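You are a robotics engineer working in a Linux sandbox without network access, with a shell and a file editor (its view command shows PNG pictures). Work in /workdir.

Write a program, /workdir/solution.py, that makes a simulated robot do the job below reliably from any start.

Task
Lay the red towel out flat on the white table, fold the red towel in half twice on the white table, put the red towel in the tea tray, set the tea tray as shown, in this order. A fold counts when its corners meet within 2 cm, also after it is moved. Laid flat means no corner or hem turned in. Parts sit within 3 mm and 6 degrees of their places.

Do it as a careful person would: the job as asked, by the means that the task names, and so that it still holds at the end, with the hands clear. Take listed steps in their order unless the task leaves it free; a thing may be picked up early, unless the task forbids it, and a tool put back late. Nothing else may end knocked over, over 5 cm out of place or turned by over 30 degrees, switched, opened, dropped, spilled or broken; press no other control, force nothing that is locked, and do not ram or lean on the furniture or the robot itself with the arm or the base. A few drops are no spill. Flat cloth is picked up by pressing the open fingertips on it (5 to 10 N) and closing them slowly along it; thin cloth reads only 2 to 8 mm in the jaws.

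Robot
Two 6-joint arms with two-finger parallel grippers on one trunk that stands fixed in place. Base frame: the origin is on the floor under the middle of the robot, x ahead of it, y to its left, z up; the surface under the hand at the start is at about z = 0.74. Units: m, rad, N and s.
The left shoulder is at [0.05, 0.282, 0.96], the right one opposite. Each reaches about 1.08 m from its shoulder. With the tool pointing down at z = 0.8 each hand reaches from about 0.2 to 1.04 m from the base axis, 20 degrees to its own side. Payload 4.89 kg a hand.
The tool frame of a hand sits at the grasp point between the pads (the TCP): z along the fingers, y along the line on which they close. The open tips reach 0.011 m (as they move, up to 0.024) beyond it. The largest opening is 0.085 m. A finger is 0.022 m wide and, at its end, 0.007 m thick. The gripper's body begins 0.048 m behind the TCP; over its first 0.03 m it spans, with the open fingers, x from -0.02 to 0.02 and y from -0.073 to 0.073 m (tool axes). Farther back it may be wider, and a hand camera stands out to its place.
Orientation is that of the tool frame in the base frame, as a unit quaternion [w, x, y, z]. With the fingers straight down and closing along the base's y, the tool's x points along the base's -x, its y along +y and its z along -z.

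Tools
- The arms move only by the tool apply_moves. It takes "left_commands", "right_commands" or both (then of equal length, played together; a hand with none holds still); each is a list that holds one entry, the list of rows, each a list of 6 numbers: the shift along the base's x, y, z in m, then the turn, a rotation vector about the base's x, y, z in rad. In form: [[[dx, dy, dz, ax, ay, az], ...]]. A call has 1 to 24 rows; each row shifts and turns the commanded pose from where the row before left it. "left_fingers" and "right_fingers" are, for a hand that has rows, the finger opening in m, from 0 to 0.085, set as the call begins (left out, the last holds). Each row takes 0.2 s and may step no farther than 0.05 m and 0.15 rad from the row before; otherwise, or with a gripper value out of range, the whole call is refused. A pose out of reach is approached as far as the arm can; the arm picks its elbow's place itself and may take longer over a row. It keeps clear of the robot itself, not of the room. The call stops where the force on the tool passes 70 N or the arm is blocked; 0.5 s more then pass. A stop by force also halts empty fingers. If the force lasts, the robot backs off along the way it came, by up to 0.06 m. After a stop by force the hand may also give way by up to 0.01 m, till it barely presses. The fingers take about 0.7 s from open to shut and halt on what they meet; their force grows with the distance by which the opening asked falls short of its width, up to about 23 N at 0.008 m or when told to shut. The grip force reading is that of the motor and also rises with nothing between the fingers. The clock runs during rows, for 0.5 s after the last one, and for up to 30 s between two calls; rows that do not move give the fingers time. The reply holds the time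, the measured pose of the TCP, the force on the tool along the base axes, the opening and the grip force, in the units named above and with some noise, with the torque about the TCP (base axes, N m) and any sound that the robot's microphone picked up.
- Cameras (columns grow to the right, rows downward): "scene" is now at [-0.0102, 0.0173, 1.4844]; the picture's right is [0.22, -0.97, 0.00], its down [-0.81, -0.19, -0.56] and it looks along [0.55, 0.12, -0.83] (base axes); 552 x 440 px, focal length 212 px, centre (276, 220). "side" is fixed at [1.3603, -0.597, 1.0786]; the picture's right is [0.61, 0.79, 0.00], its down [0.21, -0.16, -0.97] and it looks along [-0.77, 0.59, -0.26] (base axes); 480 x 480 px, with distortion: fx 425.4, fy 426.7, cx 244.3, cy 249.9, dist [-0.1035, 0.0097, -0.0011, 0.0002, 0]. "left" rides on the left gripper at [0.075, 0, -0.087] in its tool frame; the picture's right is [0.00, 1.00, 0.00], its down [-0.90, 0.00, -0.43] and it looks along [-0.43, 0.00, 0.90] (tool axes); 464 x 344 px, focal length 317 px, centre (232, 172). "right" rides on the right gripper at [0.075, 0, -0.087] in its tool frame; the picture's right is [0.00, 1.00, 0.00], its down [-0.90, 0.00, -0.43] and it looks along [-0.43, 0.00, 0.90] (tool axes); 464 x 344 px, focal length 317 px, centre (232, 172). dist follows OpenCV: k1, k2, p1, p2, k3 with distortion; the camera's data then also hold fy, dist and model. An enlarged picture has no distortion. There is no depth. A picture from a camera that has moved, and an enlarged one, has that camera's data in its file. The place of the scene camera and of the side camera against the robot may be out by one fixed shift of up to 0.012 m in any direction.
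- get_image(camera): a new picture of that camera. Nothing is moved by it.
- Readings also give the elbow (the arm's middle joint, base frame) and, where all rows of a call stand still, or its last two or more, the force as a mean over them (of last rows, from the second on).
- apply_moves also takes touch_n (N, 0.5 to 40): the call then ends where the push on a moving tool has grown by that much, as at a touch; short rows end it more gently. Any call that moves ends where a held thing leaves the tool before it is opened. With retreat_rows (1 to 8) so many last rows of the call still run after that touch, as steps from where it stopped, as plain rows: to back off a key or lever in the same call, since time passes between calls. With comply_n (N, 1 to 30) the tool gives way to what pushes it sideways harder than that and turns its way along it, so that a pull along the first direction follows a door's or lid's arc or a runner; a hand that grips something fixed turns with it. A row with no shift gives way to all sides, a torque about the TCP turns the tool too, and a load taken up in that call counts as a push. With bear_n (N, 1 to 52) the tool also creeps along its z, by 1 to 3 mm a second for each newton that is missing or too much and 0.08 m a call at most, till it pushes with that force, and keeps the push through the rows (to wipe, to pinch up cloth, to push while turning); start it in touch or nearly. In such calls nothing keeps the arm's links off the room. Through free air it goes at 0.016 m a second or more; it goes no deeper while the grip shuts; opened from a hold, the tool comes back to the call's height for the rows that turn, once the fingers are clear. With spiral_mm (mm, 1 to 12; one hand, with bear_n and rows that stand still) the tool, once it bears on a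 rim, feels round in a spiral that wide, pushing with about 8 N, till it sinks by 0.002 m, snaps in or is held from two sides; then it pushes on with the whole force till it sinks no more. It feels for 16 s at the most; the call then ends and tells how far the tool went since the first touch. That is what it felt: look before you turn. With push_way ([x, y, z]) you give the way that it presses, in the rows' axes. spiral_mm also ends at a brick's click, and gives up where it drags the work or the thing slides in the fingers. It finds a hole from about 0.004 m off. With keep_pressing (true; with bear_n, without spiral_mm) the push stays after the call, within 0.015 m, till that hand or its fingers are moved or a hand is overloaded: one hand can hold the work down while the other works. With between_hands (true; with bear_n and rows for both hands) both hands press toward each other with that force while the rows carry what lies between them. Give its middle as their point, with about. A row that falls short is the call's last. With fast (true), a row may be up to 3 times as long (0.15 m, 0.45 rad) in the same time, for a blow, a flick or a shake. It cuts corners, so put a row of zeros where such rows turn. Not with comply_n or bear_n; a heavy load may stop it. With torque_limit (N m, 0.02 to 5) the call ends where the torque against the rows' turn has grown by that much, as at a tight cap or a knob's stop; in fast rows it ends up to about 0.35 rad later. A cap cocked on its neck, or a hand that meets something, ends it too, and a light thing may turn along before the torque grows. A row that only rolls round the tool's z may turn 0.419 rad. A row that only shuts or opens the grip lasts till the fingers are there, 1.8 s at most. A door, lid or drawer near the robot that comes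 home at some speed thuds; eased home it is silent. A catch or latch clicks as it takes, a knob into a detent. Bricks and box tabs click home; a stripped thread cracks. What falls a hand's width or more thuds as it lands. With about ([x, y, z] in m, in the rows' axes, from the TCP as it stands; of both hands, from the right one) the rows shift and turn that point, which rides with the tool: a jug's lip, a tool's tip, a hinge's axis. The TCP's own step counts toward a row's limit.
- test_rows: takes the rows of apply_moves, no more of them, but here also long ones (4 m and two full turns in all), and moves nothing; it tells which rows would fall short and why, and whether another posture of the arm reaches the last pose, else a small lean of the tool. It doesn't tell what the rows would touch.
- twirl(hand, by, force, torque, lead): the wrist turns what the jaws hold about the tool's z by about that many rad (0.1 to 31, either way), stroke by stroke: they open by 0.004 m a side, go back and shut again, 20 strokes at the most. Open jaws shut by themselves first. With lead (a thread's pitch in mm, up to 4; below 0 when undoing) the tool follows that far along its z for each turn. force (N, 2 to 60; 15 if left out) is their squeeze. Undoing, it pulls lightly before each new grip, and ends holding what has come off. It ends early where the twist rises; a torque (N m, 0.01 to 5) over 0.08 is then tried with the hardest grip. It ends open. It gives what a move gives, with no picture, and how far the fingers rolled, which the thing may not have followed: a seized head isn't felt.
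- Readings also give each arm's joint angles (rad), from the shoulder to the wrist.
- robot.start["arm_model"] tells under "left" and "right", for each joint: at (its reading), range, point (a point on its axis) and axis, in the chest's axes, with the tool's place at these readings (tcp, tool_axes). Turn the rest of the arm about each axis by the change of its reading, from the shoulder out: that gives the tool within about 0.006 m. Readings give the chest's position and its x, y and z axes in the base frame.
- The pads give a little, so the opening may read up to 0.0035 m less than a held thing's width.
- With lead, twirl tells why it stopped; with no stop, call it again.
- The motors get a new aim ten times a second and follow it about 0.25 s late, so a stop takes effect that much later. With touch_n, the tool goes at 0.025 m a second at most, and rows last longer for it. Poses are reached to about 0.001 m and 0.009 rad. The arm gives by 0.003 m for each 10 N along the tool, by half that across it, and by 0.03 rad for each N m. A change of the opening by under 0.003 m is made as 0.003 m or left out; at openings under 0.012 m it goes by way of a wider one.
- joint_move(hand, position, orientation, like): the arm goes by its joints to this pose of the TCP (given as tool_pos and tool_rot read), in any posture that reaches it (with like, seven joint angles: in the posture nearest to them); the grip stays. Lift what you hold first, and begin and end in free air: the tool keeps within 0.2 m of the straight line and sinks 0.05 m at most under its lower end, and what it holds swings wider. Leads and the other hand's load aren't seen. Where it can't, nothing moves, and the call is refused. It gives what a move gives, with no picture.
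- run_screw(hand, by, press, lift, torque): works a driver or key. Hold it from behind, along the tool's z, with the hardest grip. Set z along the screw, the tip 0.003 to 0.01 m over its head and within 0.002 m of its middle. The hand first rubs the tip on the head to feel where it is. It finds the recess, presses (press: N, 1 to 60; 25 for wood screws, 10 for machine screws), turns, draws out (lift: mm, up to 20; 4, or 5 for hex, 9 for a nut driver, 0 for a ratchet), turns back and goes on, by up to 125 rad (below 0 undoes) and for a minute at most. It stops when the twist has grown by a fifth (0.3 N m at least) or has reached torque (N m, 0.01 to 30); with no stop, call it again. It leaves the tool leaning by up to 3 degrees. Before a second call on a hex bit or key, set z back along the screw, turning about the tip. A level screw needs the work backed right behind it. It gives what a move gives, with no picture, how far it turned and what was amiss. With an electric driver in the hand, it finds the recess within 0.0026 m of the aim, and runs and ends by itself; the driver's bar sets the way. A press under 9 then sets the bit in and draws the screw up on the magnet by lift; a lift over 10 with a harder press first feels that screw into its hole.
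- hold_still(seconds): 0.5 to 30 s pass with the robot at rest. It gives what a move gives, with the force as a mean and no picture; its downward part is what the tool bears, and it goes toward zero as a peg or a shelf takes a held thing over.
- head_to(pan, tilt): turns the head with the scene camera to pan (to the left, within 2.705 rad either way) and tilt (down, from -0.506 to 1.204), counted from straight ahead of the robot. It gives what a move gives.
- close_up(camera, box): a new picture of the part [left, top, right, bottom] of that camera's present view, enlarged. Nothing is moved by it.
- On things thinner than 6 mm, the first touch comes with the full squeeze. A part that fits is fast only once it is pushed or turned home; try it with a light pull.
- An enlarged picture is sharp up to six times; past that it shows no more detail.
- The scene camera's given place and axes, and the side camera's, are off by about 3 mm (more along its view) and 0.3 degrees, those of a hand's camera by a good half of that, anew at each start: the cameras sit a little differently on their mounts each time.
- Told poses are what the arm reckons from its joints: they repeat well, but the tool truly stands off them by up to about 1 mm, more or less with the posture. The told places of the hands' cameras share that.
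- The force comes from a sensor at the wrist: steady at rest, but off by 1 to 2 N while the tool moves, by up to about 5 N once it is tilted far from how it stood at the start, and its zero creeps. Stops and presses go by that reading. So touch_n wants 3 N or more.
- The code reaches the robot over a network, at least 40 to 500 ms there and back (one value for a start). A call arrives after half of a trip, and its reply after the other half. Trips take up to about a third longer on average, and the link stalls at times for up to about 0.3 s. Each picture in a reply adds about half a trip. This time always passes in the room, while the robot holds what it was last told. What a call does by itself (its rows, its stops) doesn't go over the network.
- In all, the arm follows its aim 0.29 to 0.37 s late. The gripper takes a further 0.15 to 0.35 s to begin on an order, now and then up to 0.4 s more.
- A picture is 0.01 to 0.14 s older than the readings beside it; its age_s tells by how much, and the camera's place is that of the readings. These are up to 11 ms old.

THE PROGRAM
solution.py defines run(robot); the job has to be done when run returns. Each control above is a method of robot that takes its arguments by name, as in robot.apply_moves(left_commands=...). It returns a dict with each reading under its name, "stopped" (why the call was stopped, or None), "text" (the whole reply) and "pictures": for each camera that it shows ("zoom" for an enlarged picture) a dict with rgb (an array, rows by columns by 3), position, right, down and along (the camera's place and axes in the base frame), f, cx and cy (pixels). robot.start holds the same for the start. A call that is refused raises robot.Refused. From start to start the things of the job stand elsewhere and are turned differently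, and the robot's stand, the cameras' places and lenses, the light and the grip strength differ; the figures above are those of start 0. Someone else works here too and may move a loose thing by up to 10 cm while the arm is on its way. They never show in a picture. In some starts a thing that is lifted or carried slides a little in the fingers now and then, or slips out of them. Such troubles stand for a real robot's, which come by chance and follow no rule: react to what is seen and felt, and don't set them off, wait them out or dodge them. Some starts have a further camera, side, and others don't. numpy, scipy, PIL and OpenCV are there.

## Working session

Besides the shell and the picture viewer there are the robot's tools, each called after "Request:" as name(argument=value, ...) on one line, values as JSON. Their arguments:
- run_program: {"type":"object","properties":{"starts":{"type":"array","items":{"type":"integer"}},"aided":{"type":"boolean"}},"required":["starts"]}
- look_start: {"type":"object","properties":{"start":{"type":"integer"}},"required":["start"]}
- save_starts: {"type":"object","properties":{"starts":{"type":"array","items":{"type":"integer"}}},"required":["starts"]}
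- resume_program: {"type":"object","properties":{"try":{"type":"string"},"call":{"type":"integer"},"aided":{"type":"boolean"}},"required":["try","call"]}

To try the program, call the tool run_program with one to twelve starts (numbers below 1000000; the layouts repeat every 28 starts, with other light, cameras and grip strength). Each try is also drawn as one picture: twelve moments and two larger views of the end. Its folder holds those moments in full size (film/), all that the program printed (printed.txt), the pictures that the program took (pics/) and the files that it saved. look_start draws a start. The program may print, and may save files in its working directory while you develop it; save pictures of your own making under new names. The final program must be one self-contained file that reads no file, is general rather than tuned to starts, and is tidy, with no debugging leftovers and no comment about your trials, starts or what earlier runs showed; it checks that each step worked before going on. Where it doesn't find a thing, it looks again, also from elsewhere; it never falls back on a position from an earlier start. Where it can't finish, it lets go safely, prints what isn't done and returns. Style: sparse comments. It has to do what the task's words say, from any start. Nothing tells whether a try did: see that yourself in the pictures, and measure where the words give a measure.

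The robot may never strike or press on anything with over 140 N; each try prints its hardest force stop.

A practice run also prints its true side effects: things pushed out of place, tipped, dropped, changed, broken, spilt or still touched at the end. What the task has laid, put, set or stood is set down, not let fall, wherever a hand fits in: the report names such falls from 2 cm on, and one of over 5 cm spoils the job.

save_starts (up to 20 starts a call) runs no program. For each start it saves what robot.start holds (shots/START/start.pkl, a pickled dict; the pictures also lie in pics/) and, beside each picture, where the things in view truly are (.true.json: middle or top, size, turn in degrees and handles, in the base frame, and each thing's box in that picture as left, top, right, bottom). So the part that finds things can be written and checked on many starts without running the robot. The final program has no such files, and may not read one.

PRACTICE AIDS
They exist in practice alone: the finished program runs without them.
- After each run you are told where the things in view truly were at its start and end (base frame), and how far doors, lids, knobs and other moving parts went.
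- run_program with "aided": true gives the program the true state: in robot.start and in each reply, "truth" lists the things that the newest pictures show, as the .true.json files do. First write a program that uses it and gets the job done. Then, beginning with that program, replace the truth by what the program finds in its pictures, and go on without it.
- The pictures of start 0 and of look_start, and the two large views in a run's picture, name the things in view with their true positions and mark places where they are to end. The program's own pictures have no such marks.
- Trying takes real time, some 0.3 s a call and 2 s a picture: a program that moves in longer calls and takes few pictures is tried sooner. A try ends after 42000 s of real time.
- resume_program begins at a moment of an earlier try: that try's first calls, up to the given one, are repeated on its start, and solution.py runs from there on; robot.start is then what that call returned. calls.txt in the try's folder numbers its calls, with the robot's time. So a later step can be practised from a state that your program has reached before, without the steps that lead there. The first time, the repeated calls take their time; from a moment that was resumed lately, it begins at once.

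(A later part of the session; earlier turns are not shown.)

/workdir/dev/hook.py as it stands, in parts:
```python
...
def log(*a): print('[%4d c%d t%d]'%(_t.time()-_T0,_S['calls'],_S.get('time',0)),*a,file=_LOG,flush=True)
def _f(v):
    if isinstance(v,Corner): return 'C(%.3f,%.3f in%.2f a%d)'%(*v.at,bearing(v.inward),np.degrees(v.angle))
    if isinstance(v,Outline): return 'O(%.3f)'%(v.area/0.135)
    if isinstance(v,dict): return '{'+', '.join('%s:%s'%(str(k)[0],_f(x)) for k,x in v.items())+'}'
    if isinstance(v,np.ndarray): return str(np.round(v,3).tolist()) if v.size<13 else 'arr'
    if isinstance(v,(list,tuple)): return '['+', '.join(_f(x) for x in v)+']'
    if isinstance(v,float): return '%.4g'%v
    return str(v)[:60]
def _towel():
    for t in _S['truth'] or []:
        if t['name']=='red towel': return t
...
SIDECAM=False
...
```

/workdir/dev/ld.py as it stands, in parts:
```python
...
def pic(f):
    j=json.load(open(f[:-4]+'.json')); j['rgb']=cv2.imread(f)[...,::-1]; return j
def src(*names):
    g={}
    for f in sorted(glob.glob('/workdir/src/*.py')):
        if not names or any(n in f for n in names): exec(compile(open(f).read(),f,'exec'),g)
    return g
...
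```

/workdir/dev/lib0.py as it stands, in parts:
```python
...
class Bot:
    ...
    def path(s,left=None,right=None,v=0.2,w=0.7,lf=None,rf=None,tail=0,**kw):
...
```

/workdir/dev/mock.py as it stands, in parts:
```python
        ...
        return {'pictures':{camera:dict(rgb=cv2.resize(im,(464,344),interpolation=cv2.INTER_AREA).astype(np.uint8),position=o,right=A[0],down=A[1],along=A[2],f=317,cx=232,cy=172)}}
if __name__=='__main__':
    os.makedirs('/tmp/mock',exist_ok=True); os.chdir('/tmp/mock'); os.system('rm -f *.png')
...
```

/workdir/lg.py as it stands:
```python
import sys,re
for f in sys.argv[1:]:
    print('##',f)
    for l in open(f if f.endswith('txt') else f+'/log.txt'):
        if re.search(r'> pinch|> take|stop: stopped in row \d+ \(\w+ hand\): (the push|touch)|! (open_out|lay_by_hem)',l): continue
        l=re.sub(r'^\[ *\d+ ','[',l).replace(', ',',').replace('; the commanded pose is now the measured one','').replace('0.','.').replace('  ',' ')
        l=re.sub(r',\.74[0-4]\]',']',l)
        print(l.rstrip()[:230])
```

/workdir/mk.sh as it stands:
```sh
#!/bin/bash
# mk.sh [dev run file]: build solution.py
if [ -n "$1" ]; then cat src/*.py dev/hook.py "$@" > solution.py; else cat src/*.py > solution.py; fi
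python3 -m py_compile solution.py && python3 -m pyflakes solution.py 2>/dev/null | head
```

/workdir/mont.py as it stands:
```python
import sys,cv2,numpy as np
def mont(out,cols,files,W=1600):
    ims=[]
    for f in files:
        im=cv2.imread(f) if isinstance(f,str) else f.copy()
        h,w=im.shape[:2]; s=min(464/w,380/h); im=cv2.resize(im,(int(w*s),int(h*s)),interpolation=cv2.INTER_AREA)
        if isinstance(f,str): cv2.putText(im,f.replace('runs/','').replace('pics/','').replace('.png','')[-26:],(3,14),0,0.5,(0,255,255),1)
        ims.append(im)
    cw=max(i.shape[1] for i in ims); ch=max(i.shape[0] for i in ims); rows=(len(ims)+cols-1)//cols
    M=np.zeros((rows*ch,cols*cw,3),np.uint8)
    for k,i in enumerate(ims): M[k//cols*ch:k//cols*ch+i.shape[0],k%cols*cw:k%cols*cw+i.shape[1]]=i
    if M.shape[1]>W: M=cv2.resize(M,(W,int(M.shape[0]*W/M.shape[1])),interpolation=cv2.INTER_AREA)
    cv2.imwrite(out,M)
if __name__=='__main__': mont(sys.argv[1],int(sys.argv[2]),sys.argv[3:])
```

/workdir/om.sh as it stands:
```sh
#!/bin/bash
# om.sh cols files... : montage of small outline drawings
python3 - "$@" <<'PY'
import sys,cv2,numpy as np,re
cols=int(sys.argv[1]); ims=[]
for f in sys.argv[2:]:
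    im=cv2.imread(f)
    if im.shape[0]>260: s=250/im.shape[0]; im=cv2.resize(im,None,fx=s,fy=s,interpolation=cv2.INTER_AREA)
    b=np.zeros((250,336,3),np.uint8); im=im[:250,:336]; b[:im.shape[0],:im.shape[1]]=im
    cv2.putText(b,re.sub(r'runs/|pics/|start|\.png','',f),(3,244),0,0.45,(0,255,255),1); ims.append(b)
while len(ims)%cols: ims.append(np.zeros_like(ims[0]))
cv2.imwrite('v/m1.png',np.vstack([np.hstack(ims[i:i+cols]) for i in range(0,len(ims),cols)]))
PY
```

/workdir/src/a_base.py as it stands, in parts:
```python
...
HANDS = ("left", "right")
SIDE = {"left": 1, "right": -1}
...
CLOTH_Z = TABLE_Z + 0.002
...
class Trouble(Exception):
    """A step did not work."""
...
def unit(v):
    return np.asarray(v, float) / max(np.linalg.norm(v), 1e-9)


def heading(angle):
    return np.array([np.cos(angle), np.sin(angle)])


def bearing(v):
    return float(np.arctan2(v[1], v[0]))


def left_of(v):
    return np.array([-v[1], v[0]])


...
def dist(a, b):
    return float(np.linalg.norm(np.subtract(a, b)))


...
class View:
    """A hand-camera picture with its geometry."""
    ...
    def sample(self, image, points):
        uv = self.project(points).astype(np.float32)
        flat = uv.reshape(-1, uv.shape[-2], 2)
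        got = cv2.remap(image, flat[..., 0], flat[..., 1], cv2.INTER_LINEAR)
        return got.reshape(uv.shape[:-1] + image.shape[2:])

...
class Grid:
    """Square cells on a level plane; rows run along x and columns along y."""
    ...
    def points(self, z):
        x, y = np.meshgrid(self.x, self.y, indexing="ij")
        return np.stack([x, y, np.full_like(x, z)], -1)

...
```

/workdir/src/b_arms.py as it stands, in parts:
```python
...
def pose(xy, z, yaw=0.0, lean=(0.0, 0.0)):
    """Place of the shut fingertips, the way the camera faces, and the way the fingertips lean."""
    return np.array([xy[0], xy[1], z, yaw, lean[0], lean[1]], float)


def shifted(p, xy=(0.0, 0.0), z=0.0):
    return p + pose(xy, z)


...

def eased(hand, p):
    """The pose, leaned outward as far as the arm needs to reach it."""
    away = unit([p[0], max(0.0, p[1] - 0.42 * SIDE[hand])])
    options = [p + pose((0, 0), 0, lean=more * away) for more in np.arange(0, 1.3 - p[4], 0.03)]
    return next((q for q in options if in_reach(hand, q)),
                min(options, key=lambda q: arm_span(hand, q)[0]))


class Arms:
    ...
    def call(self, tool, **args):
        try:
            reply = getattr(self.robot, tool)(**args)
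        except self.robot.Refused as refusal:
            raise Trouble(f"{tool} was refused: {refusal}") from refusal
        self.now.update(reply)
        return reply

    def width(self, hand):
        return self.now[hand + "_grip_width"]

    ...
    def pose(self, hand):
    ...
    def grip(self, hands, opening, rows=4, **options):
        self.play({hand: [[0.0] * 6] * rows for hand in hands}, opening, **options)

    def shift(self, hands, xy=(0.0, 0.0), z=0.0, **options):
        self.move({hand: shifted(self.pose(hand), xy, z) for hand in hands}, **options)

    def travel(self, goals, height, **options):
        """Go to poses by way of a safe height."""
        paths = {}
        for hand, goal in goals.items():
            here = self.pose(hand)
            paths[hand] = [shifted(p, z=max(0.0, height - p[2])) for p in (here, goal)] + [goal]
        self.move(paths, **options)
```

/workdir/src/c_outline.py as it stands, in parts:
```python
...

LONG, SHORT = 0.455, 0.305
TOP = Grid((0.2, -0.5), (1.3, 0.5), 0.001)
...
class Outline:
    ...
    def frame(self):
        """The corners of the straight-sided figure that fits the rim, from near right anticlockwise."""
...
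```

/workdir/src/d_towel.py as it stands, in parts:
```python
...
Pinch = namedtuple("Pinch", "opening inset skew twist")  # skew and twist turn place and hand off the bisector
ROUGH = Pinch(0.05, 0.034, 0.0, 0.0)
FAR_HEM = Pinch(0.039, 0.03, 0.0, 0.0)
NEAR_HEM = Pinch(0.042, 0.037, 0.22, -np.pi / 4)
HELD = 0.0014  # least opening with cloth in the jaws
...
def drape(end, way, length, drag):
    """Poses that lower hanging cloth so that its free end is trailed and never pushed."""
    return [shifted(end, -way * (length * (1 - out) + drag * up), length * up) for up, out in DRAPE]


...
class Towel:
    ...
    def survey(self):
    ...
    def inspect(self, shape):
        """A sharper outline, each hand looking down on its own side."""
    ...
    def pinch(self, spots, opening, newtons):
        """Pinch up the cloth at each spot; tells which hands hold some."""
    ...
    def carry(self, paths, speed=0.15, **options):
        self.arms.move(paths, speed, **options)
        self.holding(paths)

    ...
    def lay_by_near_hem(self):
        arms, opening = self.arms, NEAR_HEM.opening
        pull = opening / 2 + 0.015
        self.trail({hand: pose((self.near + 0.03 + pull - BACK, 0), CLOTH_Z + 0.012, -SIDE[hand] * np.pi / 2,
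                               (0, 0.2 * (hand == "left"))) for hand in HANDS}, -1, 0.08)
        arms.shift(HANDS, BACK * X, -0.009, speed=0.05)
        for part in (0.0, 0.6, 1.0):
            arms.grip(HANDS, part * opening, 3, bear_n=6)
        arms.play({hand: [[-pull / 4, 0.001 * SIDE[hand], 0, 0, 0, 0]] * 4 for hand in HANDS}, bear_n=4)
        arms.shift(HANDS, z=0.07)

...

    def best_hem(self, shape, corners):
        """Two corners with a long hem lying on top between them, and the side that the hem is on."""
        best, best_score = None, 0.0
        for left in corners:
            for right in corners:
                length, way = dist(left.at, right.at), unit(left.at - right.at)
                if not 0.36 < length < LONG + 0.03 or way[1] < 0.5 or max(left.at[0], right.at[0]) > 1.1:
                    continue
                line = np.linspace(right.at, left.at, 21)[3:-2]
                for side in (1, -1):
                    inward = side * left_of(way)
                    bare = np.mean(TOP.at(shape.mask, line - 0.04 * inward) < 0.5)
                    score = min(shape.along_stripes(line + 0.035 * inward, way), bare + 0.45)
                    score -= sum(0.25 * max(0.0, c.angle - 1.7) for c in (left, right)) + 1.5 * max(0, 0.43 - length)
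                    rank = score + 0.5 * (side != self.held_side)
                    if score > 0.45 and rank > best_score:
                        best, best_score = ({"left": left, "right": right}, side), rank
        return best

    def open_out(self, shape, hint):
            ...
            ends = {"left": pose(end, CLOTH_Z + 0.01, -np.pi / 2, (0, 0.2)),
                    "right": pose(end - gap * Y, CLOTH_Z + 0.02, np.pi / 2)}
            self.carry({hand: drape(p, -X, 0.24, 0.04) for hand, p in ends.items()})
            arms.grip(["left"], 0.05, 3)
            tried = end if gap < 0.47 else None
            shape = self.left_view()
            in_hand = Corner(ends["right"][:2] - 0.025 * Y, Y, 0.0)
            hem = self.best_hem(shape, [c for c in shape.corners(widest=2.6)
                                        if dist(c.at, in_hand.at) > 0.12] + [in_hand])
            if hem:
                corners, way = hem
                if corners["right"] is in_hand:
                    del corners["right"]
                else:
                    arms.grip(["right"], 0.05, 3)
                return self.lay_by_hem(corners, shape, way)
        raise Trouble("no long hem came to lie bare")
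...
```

View /workdir/v/m1.png

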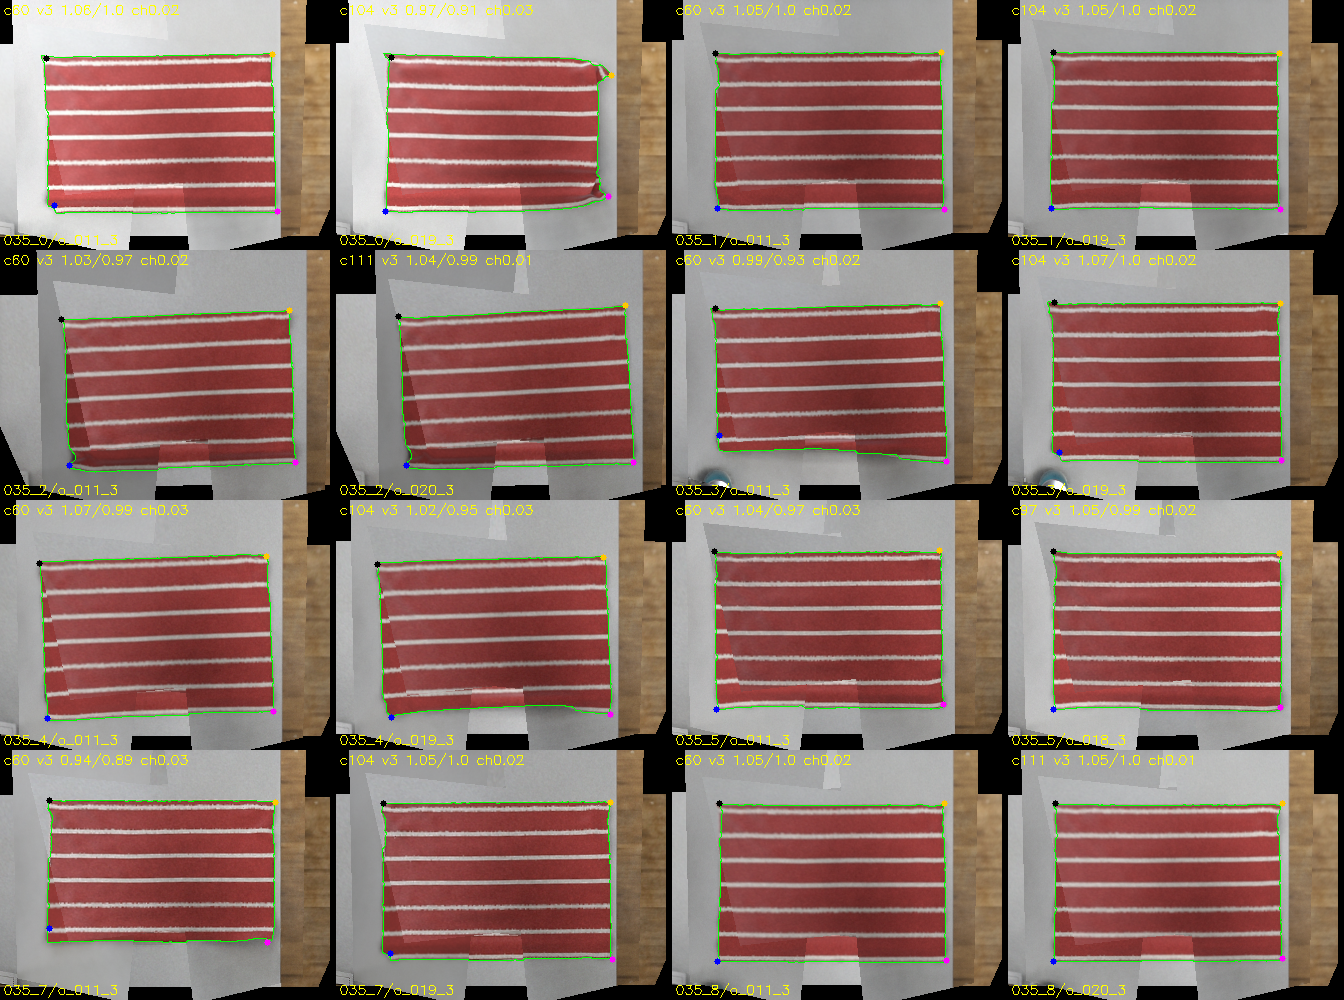

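```bash
cd /workdir && cat > dev/zc.py <<'EOF'
import sys,glob,json,re; sys.path.insert(0,'/workdir/dev')
from ld import *
g=src(); globals().update(g)
def patch(f,c,half=0.05,step=0.0004,z=0.742):
    v=View(pic(f)); G=Grid((c[0]-half,c[1]-half),(c[0]+half,c[1]+half),step); P=G.points(z)
    im=np.clip(v.sample(v.rgb,P),0,255).astype(np.uint8)[::-1,::-1,::-1].copy(); return im
if __name__=='__main__':
    ims=[]
    for a in sys.argv[1:]:
        f,x,y=a.split(','); im=patch(f,(float(x),float(y))); cv2.putText(im,re.sub(r'runs/|pics/|start|\.png','',f),(2,12),0,0.4,(255,0,0),1); ims.append(im[:250,:250])
    while len(ims)%4: ims.append(ims[0]*0)
    cv2.imwrite('v/m1.png',np.vstack([np.hstack(ims[i:i+4]) for i in range(0,len(ims),4)]))
EOF
ls runs/035_start0/pics | grep png | tr '\n' ' '; ls runs/035_start3/pics | grep png | tail -3;  ls runs/035_start7/pics | grep png | tail -3; grep -h "flat\|FLAT" runs/035_start*/log.txt | grep sides | cut -c1-120;  python3 lg.py runs/035_start6 | tail -22 | cut -c1-180
```

```text
000_left.png 000_right.png 000_scene.png 000_side.png 002_right.png 005_right.png 016_left.png 018_left.png 033_left.png 035_left.png 051_right.png 053_left.png 054_right.png 075_right.png 078_left.png 079_right.png 081_left.png 082_right.png 091_right.png 105_right.png 108_left.png 109_right.png 127_right.png 130_left.png 131_right.png 128_right.png
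130_left.png
131_right.png
131_right.png
133_left.png
134_right.png
[ 718 c60 t151] notflat sides [0.317, 0.455, 0.31, 0.455] dents [1.0, 2.0, 3.0, 11.0]
[1081 c104 t256] notflat sides [0.3, 0.42, 0.316, 0.423] dents [16.0, 12.0, 1.0, 2.0]
[ 610 c60 t140] FLAT sides [0.31, 0.451, 0.315, 0.455] dents [1.0, 2.0, 6.0, 5.0]
[ 941 c104 t237] FLAT sides [0.312, 0.445, 0.312, 0.458] dents [1.0, 1.0, 2.0, 5.0]
[ 753 c60 t155] FLAT sides [0.311, 0.448, 0.308, 0.455] dents [2.0, 2.0, 3.0, 5.0]
[1200 c111 t272] notflat sides [0.294, 0.444, 0.294, 0.349] dents [9.0, 14.0, 4.0, 8.0]
[ 789 c60 t166] notflat sides [0.305, 0.453, 0.307, 0.451] dents [4.0, 1.0, 2.0, 10.0]
[1246 c111 t298] notflat sides [0.314, 0.452, 0.305, 0.456] dents [1.0, 2.0, 2.0, 10.0]
[ 612 c60 t143] notflat sides [0.306, 0.451, 0.274, 0.459] dents [5.0, 2.0, 0.0, 5.0]
[ 948 c104 t244] notflat sides [0.319, 0.45, 0.313, 0.459] dents [2.0, 2.0, 1.0, 14.0]
[ 666 c60 t147] FLAT sides [0.313, 0.454, 0.318, 0.456] dents [2.0, 2.0, 1.0, 3.0]
[1041 c104 t256] notflat sides [0.293, 0.453, 0.301, 0.455] dents [1.0, 2.0, 2.0, 5.0]
[ 588 c60 t138] FLAT sides [0.315, 0.452, 0.305, 0.453] dents [3.0, 2.0, 3.0, 4.0]
[ 868 c97 t222] FLAT sides [0.317, 0.452, 0.307, 0.456] dents [3.0, 2.0, 3.0, 3.0]
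[ 612 c60 t146] notflat sides [0.314, 0.45, 0.314, 0.457] dents [2.0, 2.0, 5.0, 14.0]
[1509 c137 t355] notflat sides [0.239, 0.17, 0.351, 0.108] dents [32.0, 22.0, 12.0, 41.0]
[ 719 c60 t157] notflat sides [0.28, 0.442, 0.281, 0.457] dents [4.0, 2.0, 1.0, 3.0]
[1053 c104 t263] notflat sides [0.312, 0.447, 0.312, 0.458] dents [2.0, 2.0, 3.0, 12.0]
[ 702 c60 t148] FLAT sides [0.315, 0.444, 0.312, 0.455] dents [2.0, 3.0, 1.0, 2.0]
[1113 c111 t261] FLAT sides [0.311, 0.444, 0.313, 0.455] dents [1.0, 3.0, 2.0, 2.0]
[c76 t188] ! lay_by_far_hem stopped in row 5 (right hand): the held thing left the tool
[c76 t188] > let_go
[c80 t203] < let_go [.74,-.092]
[c82 t208] < survey O(.247) TRUE [[.753,-.072,.765],[.967,-.062,.764],[.758,-.11],[.798,-.131]] sides [214,215,45,77] top .781 open .24
[c82 t208] > open_out O(.247) [.74,-.092]
[c88 t222] < pinch [right] w .0851 .0045
[c92 t235] < left_view O(.229) TRUE [[.74,-.31,.984],[.811,-.288,.836],[.776,-.038],[.801,-.156,.745]] sides [165,269,120,290] top 1.015 open .19
[c98 t249] < pinch [left] w .0028 .0039
[c100 t258] < stretch .4485 w .0028 .0045 TRUE [[.865,-.337,1.012],[.931,-.246,.901],[.873,.127,1.051],[.901,-.065,.82]] sides [157,406,301,334] top 1.051 open .17
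[c104 t268] < left_view O(.438) TRUE [[.715,-.321,.75],[.86,-.237],[.723,.112,.771],[.932,-.055,.745]] sides [167,376,268,343] top .78 open .44
[c110 t284] < pinch [left] w .0039 .0039
[c112 t291] < stretch .4384 w .0039 .0039 TRUE [[.864,-.327,1.011],[.933,-.233,.903],[.881,.145,1.043],[.901,-.048,.827]] sides [158,406,290,336] top 1.043 open .14
[c116 t301] < left_view O(.418) TRUE [[.714,-.311,.75],[.858,-.22],[.713,.136],[.925,-.039,.746]] sides [170,384,274,344] top .781 open .41
[c122 t315] < pinch [left] w .0031 .0039
[c124 t321] < stretch .4474 w .0031 .0039 TRUE [[.864,-.335,1.012],[.928,-.238,.904],[.875,.14,1.014],[.9,-.044,.844]] sides [158,397,251,337] top 1.053 open .16
[c128 t331] < left_view O(.386) TRUE [[.714,-.32,.75],[.854,-.225],[.733,.123],[.903,-.039,.747]] sides [169,368,234,338] top .78 open .39
[c128 t331] > let_go
[c132 t345] < let_go [.74,-.091]
[c132 t345] END the towel does not lie flat
[c134 t350] < survey O(.259) TRUE [[.702,-.085,.747],[.846,-.025],[.764,-.012],[.995,.064,.749]] sides [156,83,243,328] top .792 open .25
[c137 t355] < inspect O(.236) TRUE [[.702,-.085,.747],[.846,-.025],[.764,-.012],[.995,.064,.749]] sides [156,83,243,328] top .792 open .25
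[c137 t355] notflat sides [.239,.17,.351,.108] dents [32.0,22.0,12.0,41.0]
```

```bash
cd /workdir && L(){ ls runs/035_start$1/pics/*_left.png | tail -1; }; python3 dev/zc.py runs/035_start0/pics/078_left.png,0.70,0.17 runs/035_start0/pics/081_left.png,0.70,0.17 $(L 3),0.70,0.17 $(L 7),0.70,0.17 $(L 2),0.69,0.12 $(L 3),0.98,0.17 $(L 8),0.70,0.17 $(L 8),0.98,0.17; grep "inspect" runs/035_start0/log.txt | head -1
```

```text
[ 718 c60 t151] < inspect O(1.060)  TRUE [[0.983, 0.186, 0.745], [0.687, 0.17, 0.741], [0.675, -0.275, 0.741], [0.99, -0.266, 0.744]] sides [296, 445, 315, 452] top 0.75 open 1.0
```

View /workdir/v/m1.png

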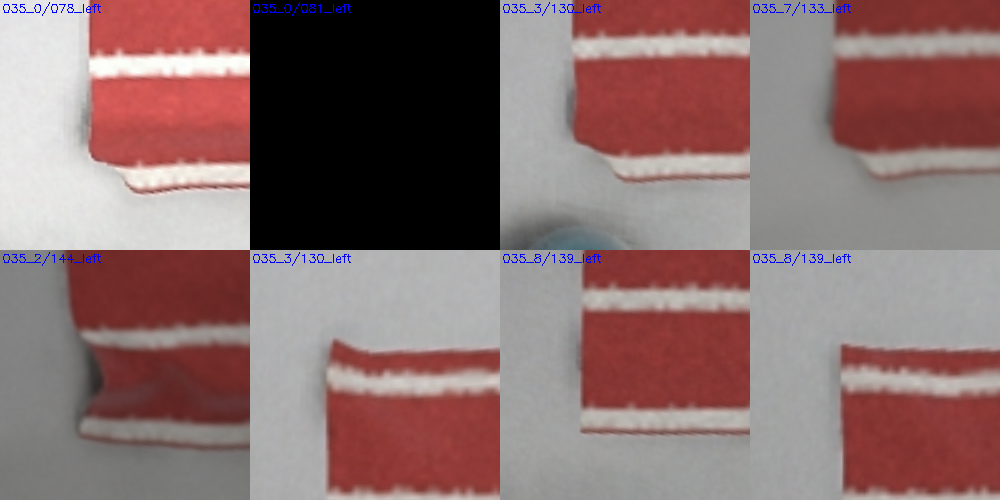

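```bash
cd /workdir && ls runs/035_start6/o_* | tail -13 | tr '\n' ' '; ./om.sh 4 $(ls runs/035_start6/o_* | tail -13 | head -12); python3 lg.py runs/035_start6 | grep -B6 "left the tool" | head -8 | cut -c1-200
```

```text
runs/035_start6/o_013_4.png runs/035_start6/o_014_4.png runs/035_start6/o_015_1.png runs/035_start6/o_016_2.png runs/035_start6/o_017_1.png runs/035_start6/o_018_2.png runs/035_start6/o_019_1.png runs/035_start6/o_020_2.png runs/035_start6/o_021_1.png runs/035_start6/o_022_2.png runs/035_start6/o_023_1.png runs/035_start6/o_024_1.png runs/035_start6/o_025_3.png [c45 t113] > lay_by_near_hem
[c47 t119] < stretch .4246 w .0025 .0025 TRUE [[.89,.123,.785],[.874,.125,1.036],[.872,-.333,1.041],[.865,-.324,.787]] sides [251,458,254,447] top 1.071 open .07
[c57 t141] < survey O(1.041) TRUE [[.991,.135],[.691,.123],[.677,-.32],[.991,-.317]] sides [300,443,314,452] top .75 open .98
[c60 t146] < inspect O(1.059) TRUE [[.991,.135],[.691,.123],[.677,-.32],[.991,-.317]] sides [300,443,314,452] top .75 open .98
[c60 t146] notflat sides [.314,.45,.314,.457] dents [2.0,2.0,5.0,14.0]
[c60 t146] < best_hem [{l:C(.983,.133 in-2.18 a110),r:C(.992,-.317 in2.39 a88)},1]
[c67 t165]  stop: stopped in row 2 (right hand): the held thing left the tool
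[c67 t165] < pinch [left] w .0028 .0003
```

View /workdir/v/m1.png

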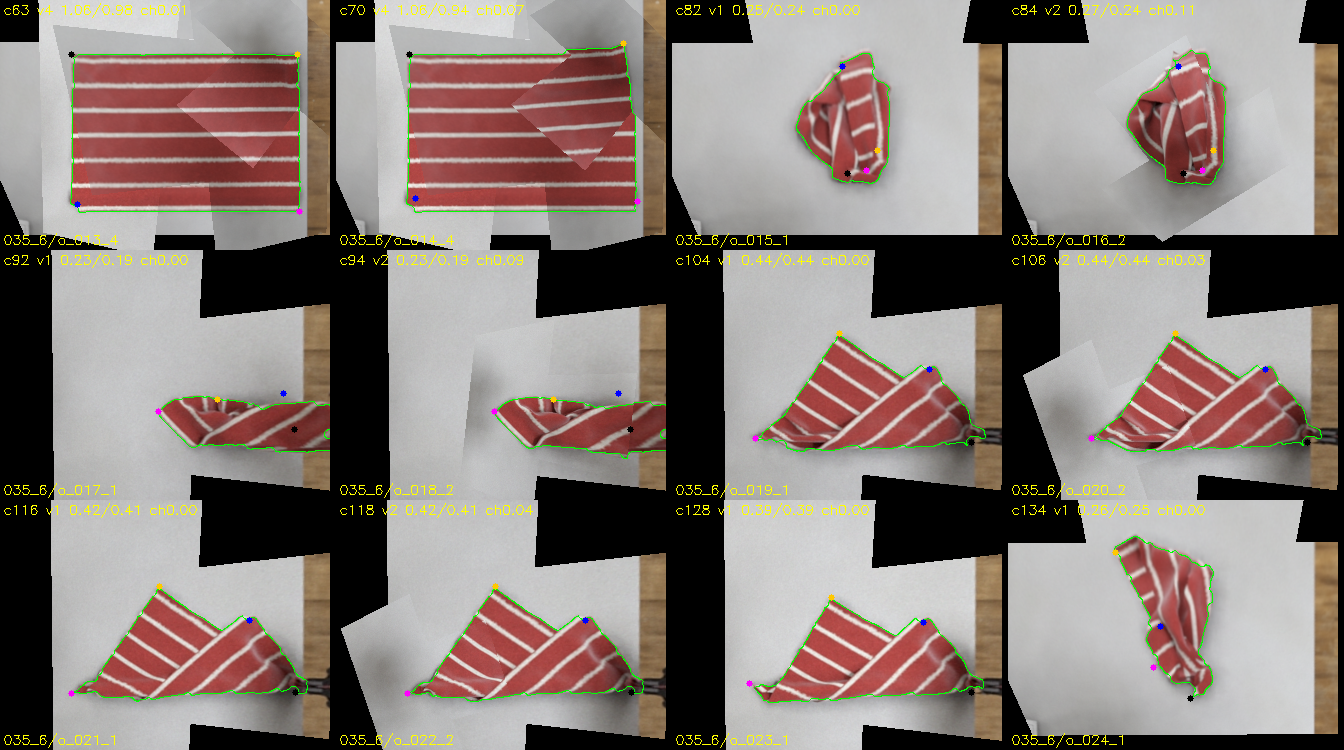

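```bash
cd /workdir && cat dev/e11.py dev/e13.py | cut -c1-220; for r in 019 028 029; do echo == $r; grep -h -i "corners\|open" runs/${r}_start0/printed.txt | tail -4 | cut -c1-250; done
```

```text
def run(robot):
    b=Bot(robot); b.pic('right'); H=('left','right')
    w=0.08; N=5; half=0.054; la=0.16
    def pair(c,z,ang,t,ll=la,lr=la,half=half):
        # ang: direction from right hand to left hand; t: lean across the ridge
        Q=Rz(ang-np.pi/2)@Ry(-t); u=Q@[0,1,0]; c=np.array([*c,z])
        return {'left':(c+half*u,Q@Rx(-ll)@Rz(-np.pi/2)@DOWN),'right':(c-half*u,Q@Rx(lr)@Rz(np.pi/2)@DOWN)}
    def P(L,**kw): 
        L=[pair(*a) for a in L]; return b.path(**{h:[a[h] for a in L] for h in H},**kw)
    c=[0.814,-0.029]
    b.path(right=[([0.80,-0.2,0.95],ori(1.57)),([0.87,-0.03,0.85],ori(3.1))],left=[([0.62,0.15,1.0],ori(0,0.2)),([0.68,0.0,0.85],ori(0,0.38))],rf=w,lf=w,v=0.25)
    P([(c,0.83,np.pi,0,0.38,0.05),(c,0.768,np.pi,0,0.38,0.05)])
    b.pic('side')
    b.grip({h:w for h in H},5,bear_n=N)
    b.grip({h:0.0 for h in H},4,bear_n=N); b.show('left'); b.show('right'); b.zoom('side',[0.82,-0.03,0.78],60)
    P([([0.80,-0.03],0.95,np.pi,0,0.5,-0.1),([0.80,-0.05,],0.99,2.5,0.2,0.35,0.05),([0.90,-0.08],0.99,np.pi/2,0.4)],v=0.12,w=0.5,tail=3)
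    b.show('left');b.show('right');b.zoom('side',[0.92,-0.08,0.87],130)
    P([([x,-0.08],z,np.pi/2,t) for x,z,t in [(0.86,0.95,0.4),(0.77,0.87,0.5),(0.69,0.805,0.6),(0.64,0.779,0.6)]],v=0.12)
    b.show('left');b.show('right');b.zoom('side',[0.76,-0.08,0.75],80)
    b.grip({h:0.022 for h in H},3)
    P([([0.61,-0.08],0.82,np.pi/2,0.6)],v=0.1)
    b.zoom('side',[0.76,-0.08,0.75],80)
    P([([0.63,-0.08],0.90,np.pi/2,0.0)],v=0.2); b.pic('left'); b.pic('right')
def pair(c,z,ang,t,ll=.14,lr=.14,half=.052):
    Q=Rz(ang-np.pi/2)@Ry(-t); u=Q@[0,1,0]; c=np.array([*c,z])
    return {'left':(c+half*u,Q@Rx(-ll)@Rz(-np.pi/2)@DOWN),'right':(c-half*u,Q@Rx(lr)@Rz(np.pi/2)@DOWN)}
def run(robot):
    b=Bot(robot); H=('left','right'); A=np.pi/2
    w=0.06; N=5
    def P(L,**kw): 
        L=[pair(*a) for a in L]; return b.path(**{h:[a[h] for a in L] for h in H},**kw)
    c=[0.644,-0.081]
    P([(c,0.83,A,0.04),(c,0.77,A,0.04)],lf=w,rf=w)
    b.grip({h:w for h in H},5,bear_n=N); b.zoom('side',[0.66,-0.1,0.77],45)
    b.grip({h:0.0 for h in H},4,bear_n=N); b.show('left'); b.show('right'); b.zoom('side',[0.66,-0.1,0.77],45)
    P([([0.68,-0.081],0.88,A,0.1),([0.70,-0.10],1.02,A,0.2),([0.60,-0.138],1.02,A,0.2)],v=0.12,tail=3)
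    b.show('left');b.show('right');b.zoom('side',[0.6,-0.138,0.88],90)
    P([([x,-0.138],z,A,t) for x,z,t in [(0.58,0.975,0.2),(0.50,0.94,0.2),(0.36,0.82,0.15),(0.30,0.782,0.12)]],v=0.12)
    b.show('left');b.show('right');b.zoom('side',[0.4,-0.138,0.76],60)
    b.grip({h:0.025 for h in H},3)
    P([([0.285,-0.138],0.80,A,0.1),([0.27,-0.138],0.84,A,0.05)],v=0.08)
    b.zoom('side',[0.4,-0.138,0.76],60)
    P([([0.39,-0.138],0.95,A,0.0)],v=0.2); b.pic('left'); b.pic('right')
== 019
== 028
== 029
```

```bash
cd /workdir && ls runs/028_start0 runs/029_start0 | head -20; for r in 019 028 029; do echo == $r; tail -3 runs/${r}_start0/log.txt | cut -c1-330; done; python3 - <<'EOF'
import json
for r in ('019','028','029'):
    import glob
    f=sorted(glob.glob('/workdir/runs/%s_start0/pics/*.true.json'%r))
    print(len(f))
EOF
```

```text
runs/028_start0:
calls.txt
film
film.png
log.txt
p_001.pkl
p_002.pkl
p_003.pkl
p_004.pkl
pics
printed.txt
solution.py

runs/029_start0:
calls.txt
film
film.png
log.txt
p_001.pkl
p_002.pkl
== 019
[  91]    towel [[0.881, 0.202, 0.741], [0.884, 0.193, 0.741], [0.879, -0.263, 0.747], [0.897, -0.251, 0.743]] 0.767 0.52 {}
[ 101]    towel [[0.881, 0.202, 0.741], [0.885, 0.193, 0.741], [0.879, -0.263, 0.747], [0.897, -0.251, 0.745]] 0.757 0.52 {}
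[ 107]    towel [[0.881, 0.202, 0.741], [0.885, 0.193, 0.741], [0.879, -0.263, 0.747], [0.897, -0.251, 0.745]] 0.757 0.52 {}
== 028
[ 166]    towel [[0.846, -0.149, 0.741], [0.85, -0.133, 0.744], [0.836, -0.153, 0.741], [0.759, -0.131, 0.741]] 0.766 0.27 {}
[ 168]    towel [[0.846, -0.149, 0.741], [0.85, -0.133, 0.744], [0.836, -0.153, 0.741], [0.759, -0.131, 0.741]] 0.766 0.27 {}
[ 168]    towel [[0.846, -0.149, 0.741], [0.85, -0.133, 0.744], [0.836, -0.153, 0.741], [0.759, -0.131, 0.741]] 0.766 0.27 {}
== 029
[ 304]    towel [[0.479, -0.197, 0.746], [0.482, -0.18, 0.751], [0.477, -0.21, 0.745], [0.414, -0.186, 0.745]] 0.775 0.27 {}
[ 306]    towel [[0.479, -0.197, 0.746], [0.482, -0.18, 0.751], [0.477, -0.21, 0.745], [0.414, -0.186, 0.745]] 0.775 0.27 {}
[ 306]    towel [[0.479, -0.197, 0.746], [0.482, -0.18, 0.751], [0.477, -0.21, 0.745], [0.414, -0.186, 0.745]] 0.775 0.27 {}
0
0
0
```

```bash
cd /workdir && python3 - <<'EOF'
s=open('src/d_towel.py').read()
s=s.replace('''ROUGH = Pinch(0.05, 0.034, 0.0, 0.0)
FAR_HEM = Pinch(0.039, 0.03, 0.0, 0.0)
''','''DIAGONAL = Pinch(0.048, 0.034, 0.0, 0.0)
''').replace("ROUGH","DIAGONAL").replace("FAR_HEM","DIAGONAL").replace("NEAR_HEM","SQUARE")
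s=s.replace("pull = opening / 2 + 0.015","pull, back = opening / 2 + 0.015, 0.016")
s=s.replace("pull - BACK, 0), CLOTH_Z + 0.012","pull - back, 0), CLOTH_Z + 0.017").replace("arms.shift(HANDS, BACK * X, -0.009, speed=0.05)","arms.shift(HANDS, back * X, -0.014, speed=0.05)")
s=s.replace("def best_hem(self, shape, corners):","def best_hem(self, shape, corners, least=0.45):").replace("if score > 0.45 and","if score > least and").replace("> 0.12] + [in_hand])","> 0.12] + [in_hand], 0.2)").replace("if not 0.36 < length","if not 0.34 < length")
open('src/d_towel.py','w').write(s)
s=open('src/c_outline.py').read().replace("LONG, SHORT = 0.455, 0.305","LONG, SHORT = 0.455, 0.312"); open('src/c_outline.py','w').write(s)
EOF
cat > src/e_fold.py <<'EOF'


# ---------------------------------------------------------------- folding

class Folder(Towel):
    def bar(self, middle, angle, half, z, tilt=0.0, right_turn=-np.pi):
        """Poses at the two ends of a crease that runs from the right hand to the left one at an angle."""
        way = heading(angle)
        apart = {"left": 0.3 * max(0.0, -way[0]) + 0.05, "right": 0.05}
        return {hand: eased(hand, pose(middle + SIDE[hand] * half * way, z,
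                                       angle + (right_turn if hand == "right" else -np.pi),
                                       -tilt * left_of(way) - SIDE[hand] * apart[hand] * way))
                for hand in HANDS}

    def carry_bar(self, steps, speed, **options):
        self.carry({hand: [step[hand] for step in steps] for hand in HANDS}, speed, **options)

    def fold(self, frame, opening, newtons, inset=0.022):
        """Pinch up the line between the middles of the near and far sides, and lay the two halves down as one."""
        arms = self.arms
        near, far = (frame[0] + frame[3]) / 2, (frame[1] + frame[2]) / 2
        middle, angle, half = (near + far) / 2, bearing(far - near) + np.pi, dist(near, far) / 2 - inset
        length = (dist(frame[0], frame[3]) + dist(frame[1], frame[2])) / 4 - opening / 2
        spots = self.bar(middle, angle, half, CLOTH_Z)
        arms.travel({hand: shifted(p, z=0.1) for hand, p in spots.items()}, 0.9, fingers=opening)
        if len(self.pinch(spots, opening, newtons)) < 2:
            raise Trouble("the crease could not be pinched")
        top = CLOTH_Z + length + 0.03
        end = np.array([self.near + opening / 2, self.mid])
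        path = drape(pose(end, CLOTH_Z + 0.013), -X, length, 0.06)
        self.carry_bar([self.bar(middle, angle, half, z) for z in np.linspace(CLOTH_Z + 0.03, top, 3)], 0.12)
        self.carry_bar([self.bar(middle + s * (path[0][:2] - middle), angle + s * (np.pi / 2 - angle), half,
                                 top, 0.35 * s) for s in np.linspace(0.2, 1, 5)], 0.12, rest=4)
        self.carry_bar([self.bar(p[:2], np.pi / 2, half, p[2], tilt)
                        for p, tilt in zip(path, np.linspace(0.35, 0.6, len(path)))], 0.12)
        arms.grip(HANDS, 0.02, 3)
        arms.shift(HANDS, -0.035 * X, 0.05, speed=0.1)
EOF
cat >> dev/hook.py <<'EOF'
def peek(t,label='',side=True):
    a=t.arms
    if side and 'side' in SIDES: a.call('get_image',camera='side')
    else: a.call('get_image',camera='right')
    w=_towel()
    if w:
        c=np.array(w['own_corners']); D=np.linalg.norm(c[:,None]-c[None],axis=2)
        log('PEEK',label,'w %.4f %.4f'%(a.width('left'),a.width('right')),w['own_corners'],'top',w['top_z'],'d03 %d d12 %d d01 %d d23 %d d02 %d d13 %d'%tuple(1000*D[i,j] for i,j in((0,3),(1,2),(0,1),(2,3),(0,2),(1,3))))
SIDES=['side']
if 'Folder' in globals():
    _cb=Folder.carry_bar
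    def _cb2(self,*a,**k):
        _cb(self,*a,**k)
        if SIDECAM: peek(self,'bar')
    Folder.carry_bar=_cb2
EOF
cat > dev/r2.py <<'EOF'
ROUNDS=4; SIDECAM=True
def run(robot):
    arms=Arms(robot); t=Folder(arms); t.mid=-0.039
    try:
        fr=t.inspect(t.survey()).frame(); log('frame',_f(fr))
        t.fold(fr,0.042,8)
        fr=t.inspect(t.survey()).frame(); log('frame',_f(fr)); peek(t,'one')
        t.fold(fr,0.075,5)
        fr=t.inspect(t.survey()).frame(); log('frame',_f(fr)); peek(t,'two')
    except Trouble as e: log('END',e); peek(t)
EOF
./mk.sh dev/r2.py && python3 dev/mock.py | cut -c1-200 | tail -12; grep -n "" runs/035_start8/calls.txt | sed -n '58,62p' | cut -c1-100
```

```text
[   1 c5 t5] frame [[0.679, -0.265], [0.981, -0.265], [0.981, 0.185], [0.679, 0.185]]
[   1 c6 t9] > pinch {l:[0.701, -0.04, 0.742, 0.0, 0.35, -0.0], r:[0.959, -0.04, 0.742, 0.0, 0.229, 0.111]} 0.042 8
[   1 c10 t14] < pinch [left, right] w 0.0030 0.0030 
[   1 c20 t33] < survey O(1.013)  
[   2 c23 t36] < inspect O(1.012)  
[   2 c23 t36] frame [[0.679, -0.265], [0.981, -0.265], [0.981, 0.185], [0.679, 0.185]]
[   2 c25 t40] > pinch {l:[0.701, -0.04, 0.742, 0.0, 0.35, -0.0], r:[0.959, -0.04, 0.742, 0.0, 0.229, 0.111]} 0.075 5
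[   2 c29 t45] < pinch [left, right] w 0.0030 0.0030 
[   3 c39 t63] < survey O(1.013)  
[   3 c42 t66] < inspect O(1.012)  
[   3 c42 t66] frame [[0.679, -0.265], [0.981, -0.265], [0.981, 0.185], [0.679, 0.185]]

58:58 148.7 s apply_moves
59:59 148.8 s get_image
60:60 148.9 s get_image
61:61 152.6 s apply_moves
62:62 152.7 s get_image
```

```bash
cd /workdir && python3 - <<'EOF'
s=open('src/b_arms.py').read()
s=s.replace('''def eased(hand, p):
    """The pose, leaned outward as far as the arm needs to reach it."""
    away = unit([p[0], max(0.0, p[1] - 0.42 * SIDE[hand])])
''','''def eased(hand, p, away=None):
    """The pose, leaned outward as far as the arm needs to reach it."""
    if away is None:
        away = unit([p[0], max(0.0, p[1] - 0.42 * SIDE[hand])])
''')
open('src/b_arms.py','w').write(s)
s=open('src/e_fold.py').read()
s=s.replace("-tilt * left_of(way) - SIDE[hand] * apart[hand] * way))","-tilt * left_of(way) - SIDE[hand] * apart[hand] * way),\n                            heading(angle / 2 - np.pi / 2 + (angle - np.pi) * -0.5) if False else X)")
s=s.replace("heading(angle / 2 - np.pi / 2 + (angle - np.pi) * -0.5) if False else X","X")
open('src/e_fold.py','w').write(s)
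EOF
./mk.sh dev/r2.py && python3 dev/mock.py | cut -c1-200 | grep "> pinch"
```

```text
[   1 c6 t9] > pinch {l:[0.701, -0.04, 0.742, 0.0, 0.35, -0.0], r:[0.959, -0.04, 0.742, 0.0, 0.28, 0.0]} 0.042 8
[   2 c25 t40] > pinch {l:[0.701, -0.04, 0.742, 0.0, 0.35, -0.0], r:[0.959, -0.04, 0.742, 0.0, 0.28, 0.0]} 0.075 5
```

Request:
resume_program(try="035_start8", call=60, aided=true)

```text
start 8: the program ran to its end; ended at 236 s after 43 calls; force stops 0; side effects: none; picture: runs/036_start8/film.png
truly, at the start (base frame, m): red towel middle [0.93, -0.049, 0.768], its own corners [[0.955, -0.044, 0.741], [1.036, -0.049, 0.741], [0.87, -0.022, 0.755], [0.772, -0.105, 0.743]], 17% lying open; white table top [0.87, 0.085, 0.74], turned 0.0 degrees; tea tray top [0.395, -0.138, 0.744], turned 0.0 degrees; glass holder middle [0.256, 0.097, 0.755], turned 16.0 degrees; gold-rimmed tea glass middle [0.291, 0.177, 0.78], turned 1.0 degrees; glass holder middle [0.357, 0.107, 0.755], turned -4.0 degrees; gold-rimmed tea glass middle [0.367, 0.192, 0.78], turned -4.0 degrees; glass holder middle [0.442, 0.113, 0.755], turned 164.0 degrees; gold-rimmed tea glass middle [0.507, 0.193, 0.78], turned 142.0 degrees; sugar shaker middle [0.605, 0.191, 0.772], turned 1.0 degrees; tea tray leaflet middle [0.44, 0.344, 0.873], turned 0.0 degrees; tea tray middle [0.395, -0.095, 0.752], turned 0.0 degrees; fixings tray middle [0.66, 0.57, 0.82], turned 90.0 degrees; upholstery button middle [0.52, 0.59, 0.806], turned 90.0 degrees; upholstery button middle [0.52, 0.635, 0.806], turned 90.0 degrees
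truly, at the end (base frame, m): red towel middle [0.77, -0.045, 0.745], its own corners [[0.836, -0.157, 0.741], [0.842, -0.157, 0.749], [0.842, -0.155, 0.747], [0.84, -0.152, 0.745]], 24% lying open; white table top [0.87, 0.085, 0.74], turned 0.0 degrees; tea tray top [0.395, -0.138, 0.744], turned 0.0 degrees; glass holder middle [0.256, 0.097, 0.755], turned 16.0 degrees; gold-rimmed tea glass middle [0.291, 0.177, 0.78], turned 1.0 degrees; glass holder middle [0.357, 0.107, 0.755], turned -4.0 degrees; gold-rimmed tea glass middle [0.367, 0.192, 0.78], turned -4.0 degrees; glass holder middle [0.442, 0.113, 0.755], turned 164.0 degrees; gold-rimmed tea glass middle [0.507, 0.193, 0.78], turned 142.0 degrees; sugar shaker middle [0.605, 0.191, 0.772], turned 1.0 degrees; tea tray leaflet middle [0.44, 0.344, 0.873], turned 0.0 degrees
```

```bash
cd /workdir && python3 lg.py runs/036_start8 | grep -E "PEEK|frame|pinch|stop" | cut -c1-200; ./om.sh 4 runs/036_start8/o_*_3.png $(ls runs/036_start8/pics/*side.png | tail -9)
```

```text
[c5 t157] frame [[.674,-.268],[.989,-.264],[.989,.18],[.676,.187]]
[c10 t173] < pinch [left,right] w .0028 .0021
[c12 t176] PEEK bar w .0028 .0021 [[.994,-.023,.765],[.682,-.033,.76],[.679,-.044,.759],[.991,-.043,.768]] top .991 d03 20 d12 11 d01 312 d23 312 d02 315 d13 309
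[c14 t181] PEEK bar w .0028 .0021 [[1.003,-.184,.767],[.969,.112,.764],[.966,.115,.764],[.964,-.194,.775]] top .991 d03 41 d12 4 d01 297 d23 309 d02 301 d13 306
[c16 t185] PEEK bar w .0028 .0021 [[.911,-.203,.745],[.912,.113],[.907,.117],[.904,-.199]] top .77 d03 9 d12 6 d01 316 d23 316 d02 320 d13 312
[c23 t197] frame [[.68,-.197],[.906,-.199],[.911,.115],[.687,.117]]
[c24 t197] PEEK one w .0851 .0851 [[.911,-.202,.745],[.913,.113],[.907,.117],[.904,-.199]] top .754 d03 8 d12 7 d01 315 d23 316 d02 319 d13 312
[c29 t212] < pinch [left,right] w .0053 .0038
[c31 t214] PEEK bar w .0053 .0038 [[.916,-.064,.77],[.918,-.015,.778],[.918,-.034,.773],[.908,-.047,.767]] top .925 d03 19 d12 19 d01 49 d23 17 d02 30 d13 35
[c33 t218] PEEK bar w .0049 .0038 [[.877,-.153,.766],[.917,-.159,.776],[.903,-.154,.762],[.895,-.149,.764]] top .918 d03 18 d12 20 d01 41 d23 9 d02 26 d13 26
[c35 t222] PEEK bar w .0053 .0038 [[.836,-.157],[.842,-.157,.748],[.842,-.155,.747],[.84,-.152,.745]] top .778 d03 7 d12 2 d01 9 d23 4 d02 8 d13 6
[c42 t235] frame [[.694,-.15],[.842,-.154],[.846,.07],[.698,.08]]
[c43 t235] PEEK two w .0851 .0847 [[.836,-.157],[.842,-.157,.749],[.842,-.155,.747],[.84,-.152,.745]] top .767 d03 7 d12 2 d01 10 d23 4 d02 8 d13 6
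```

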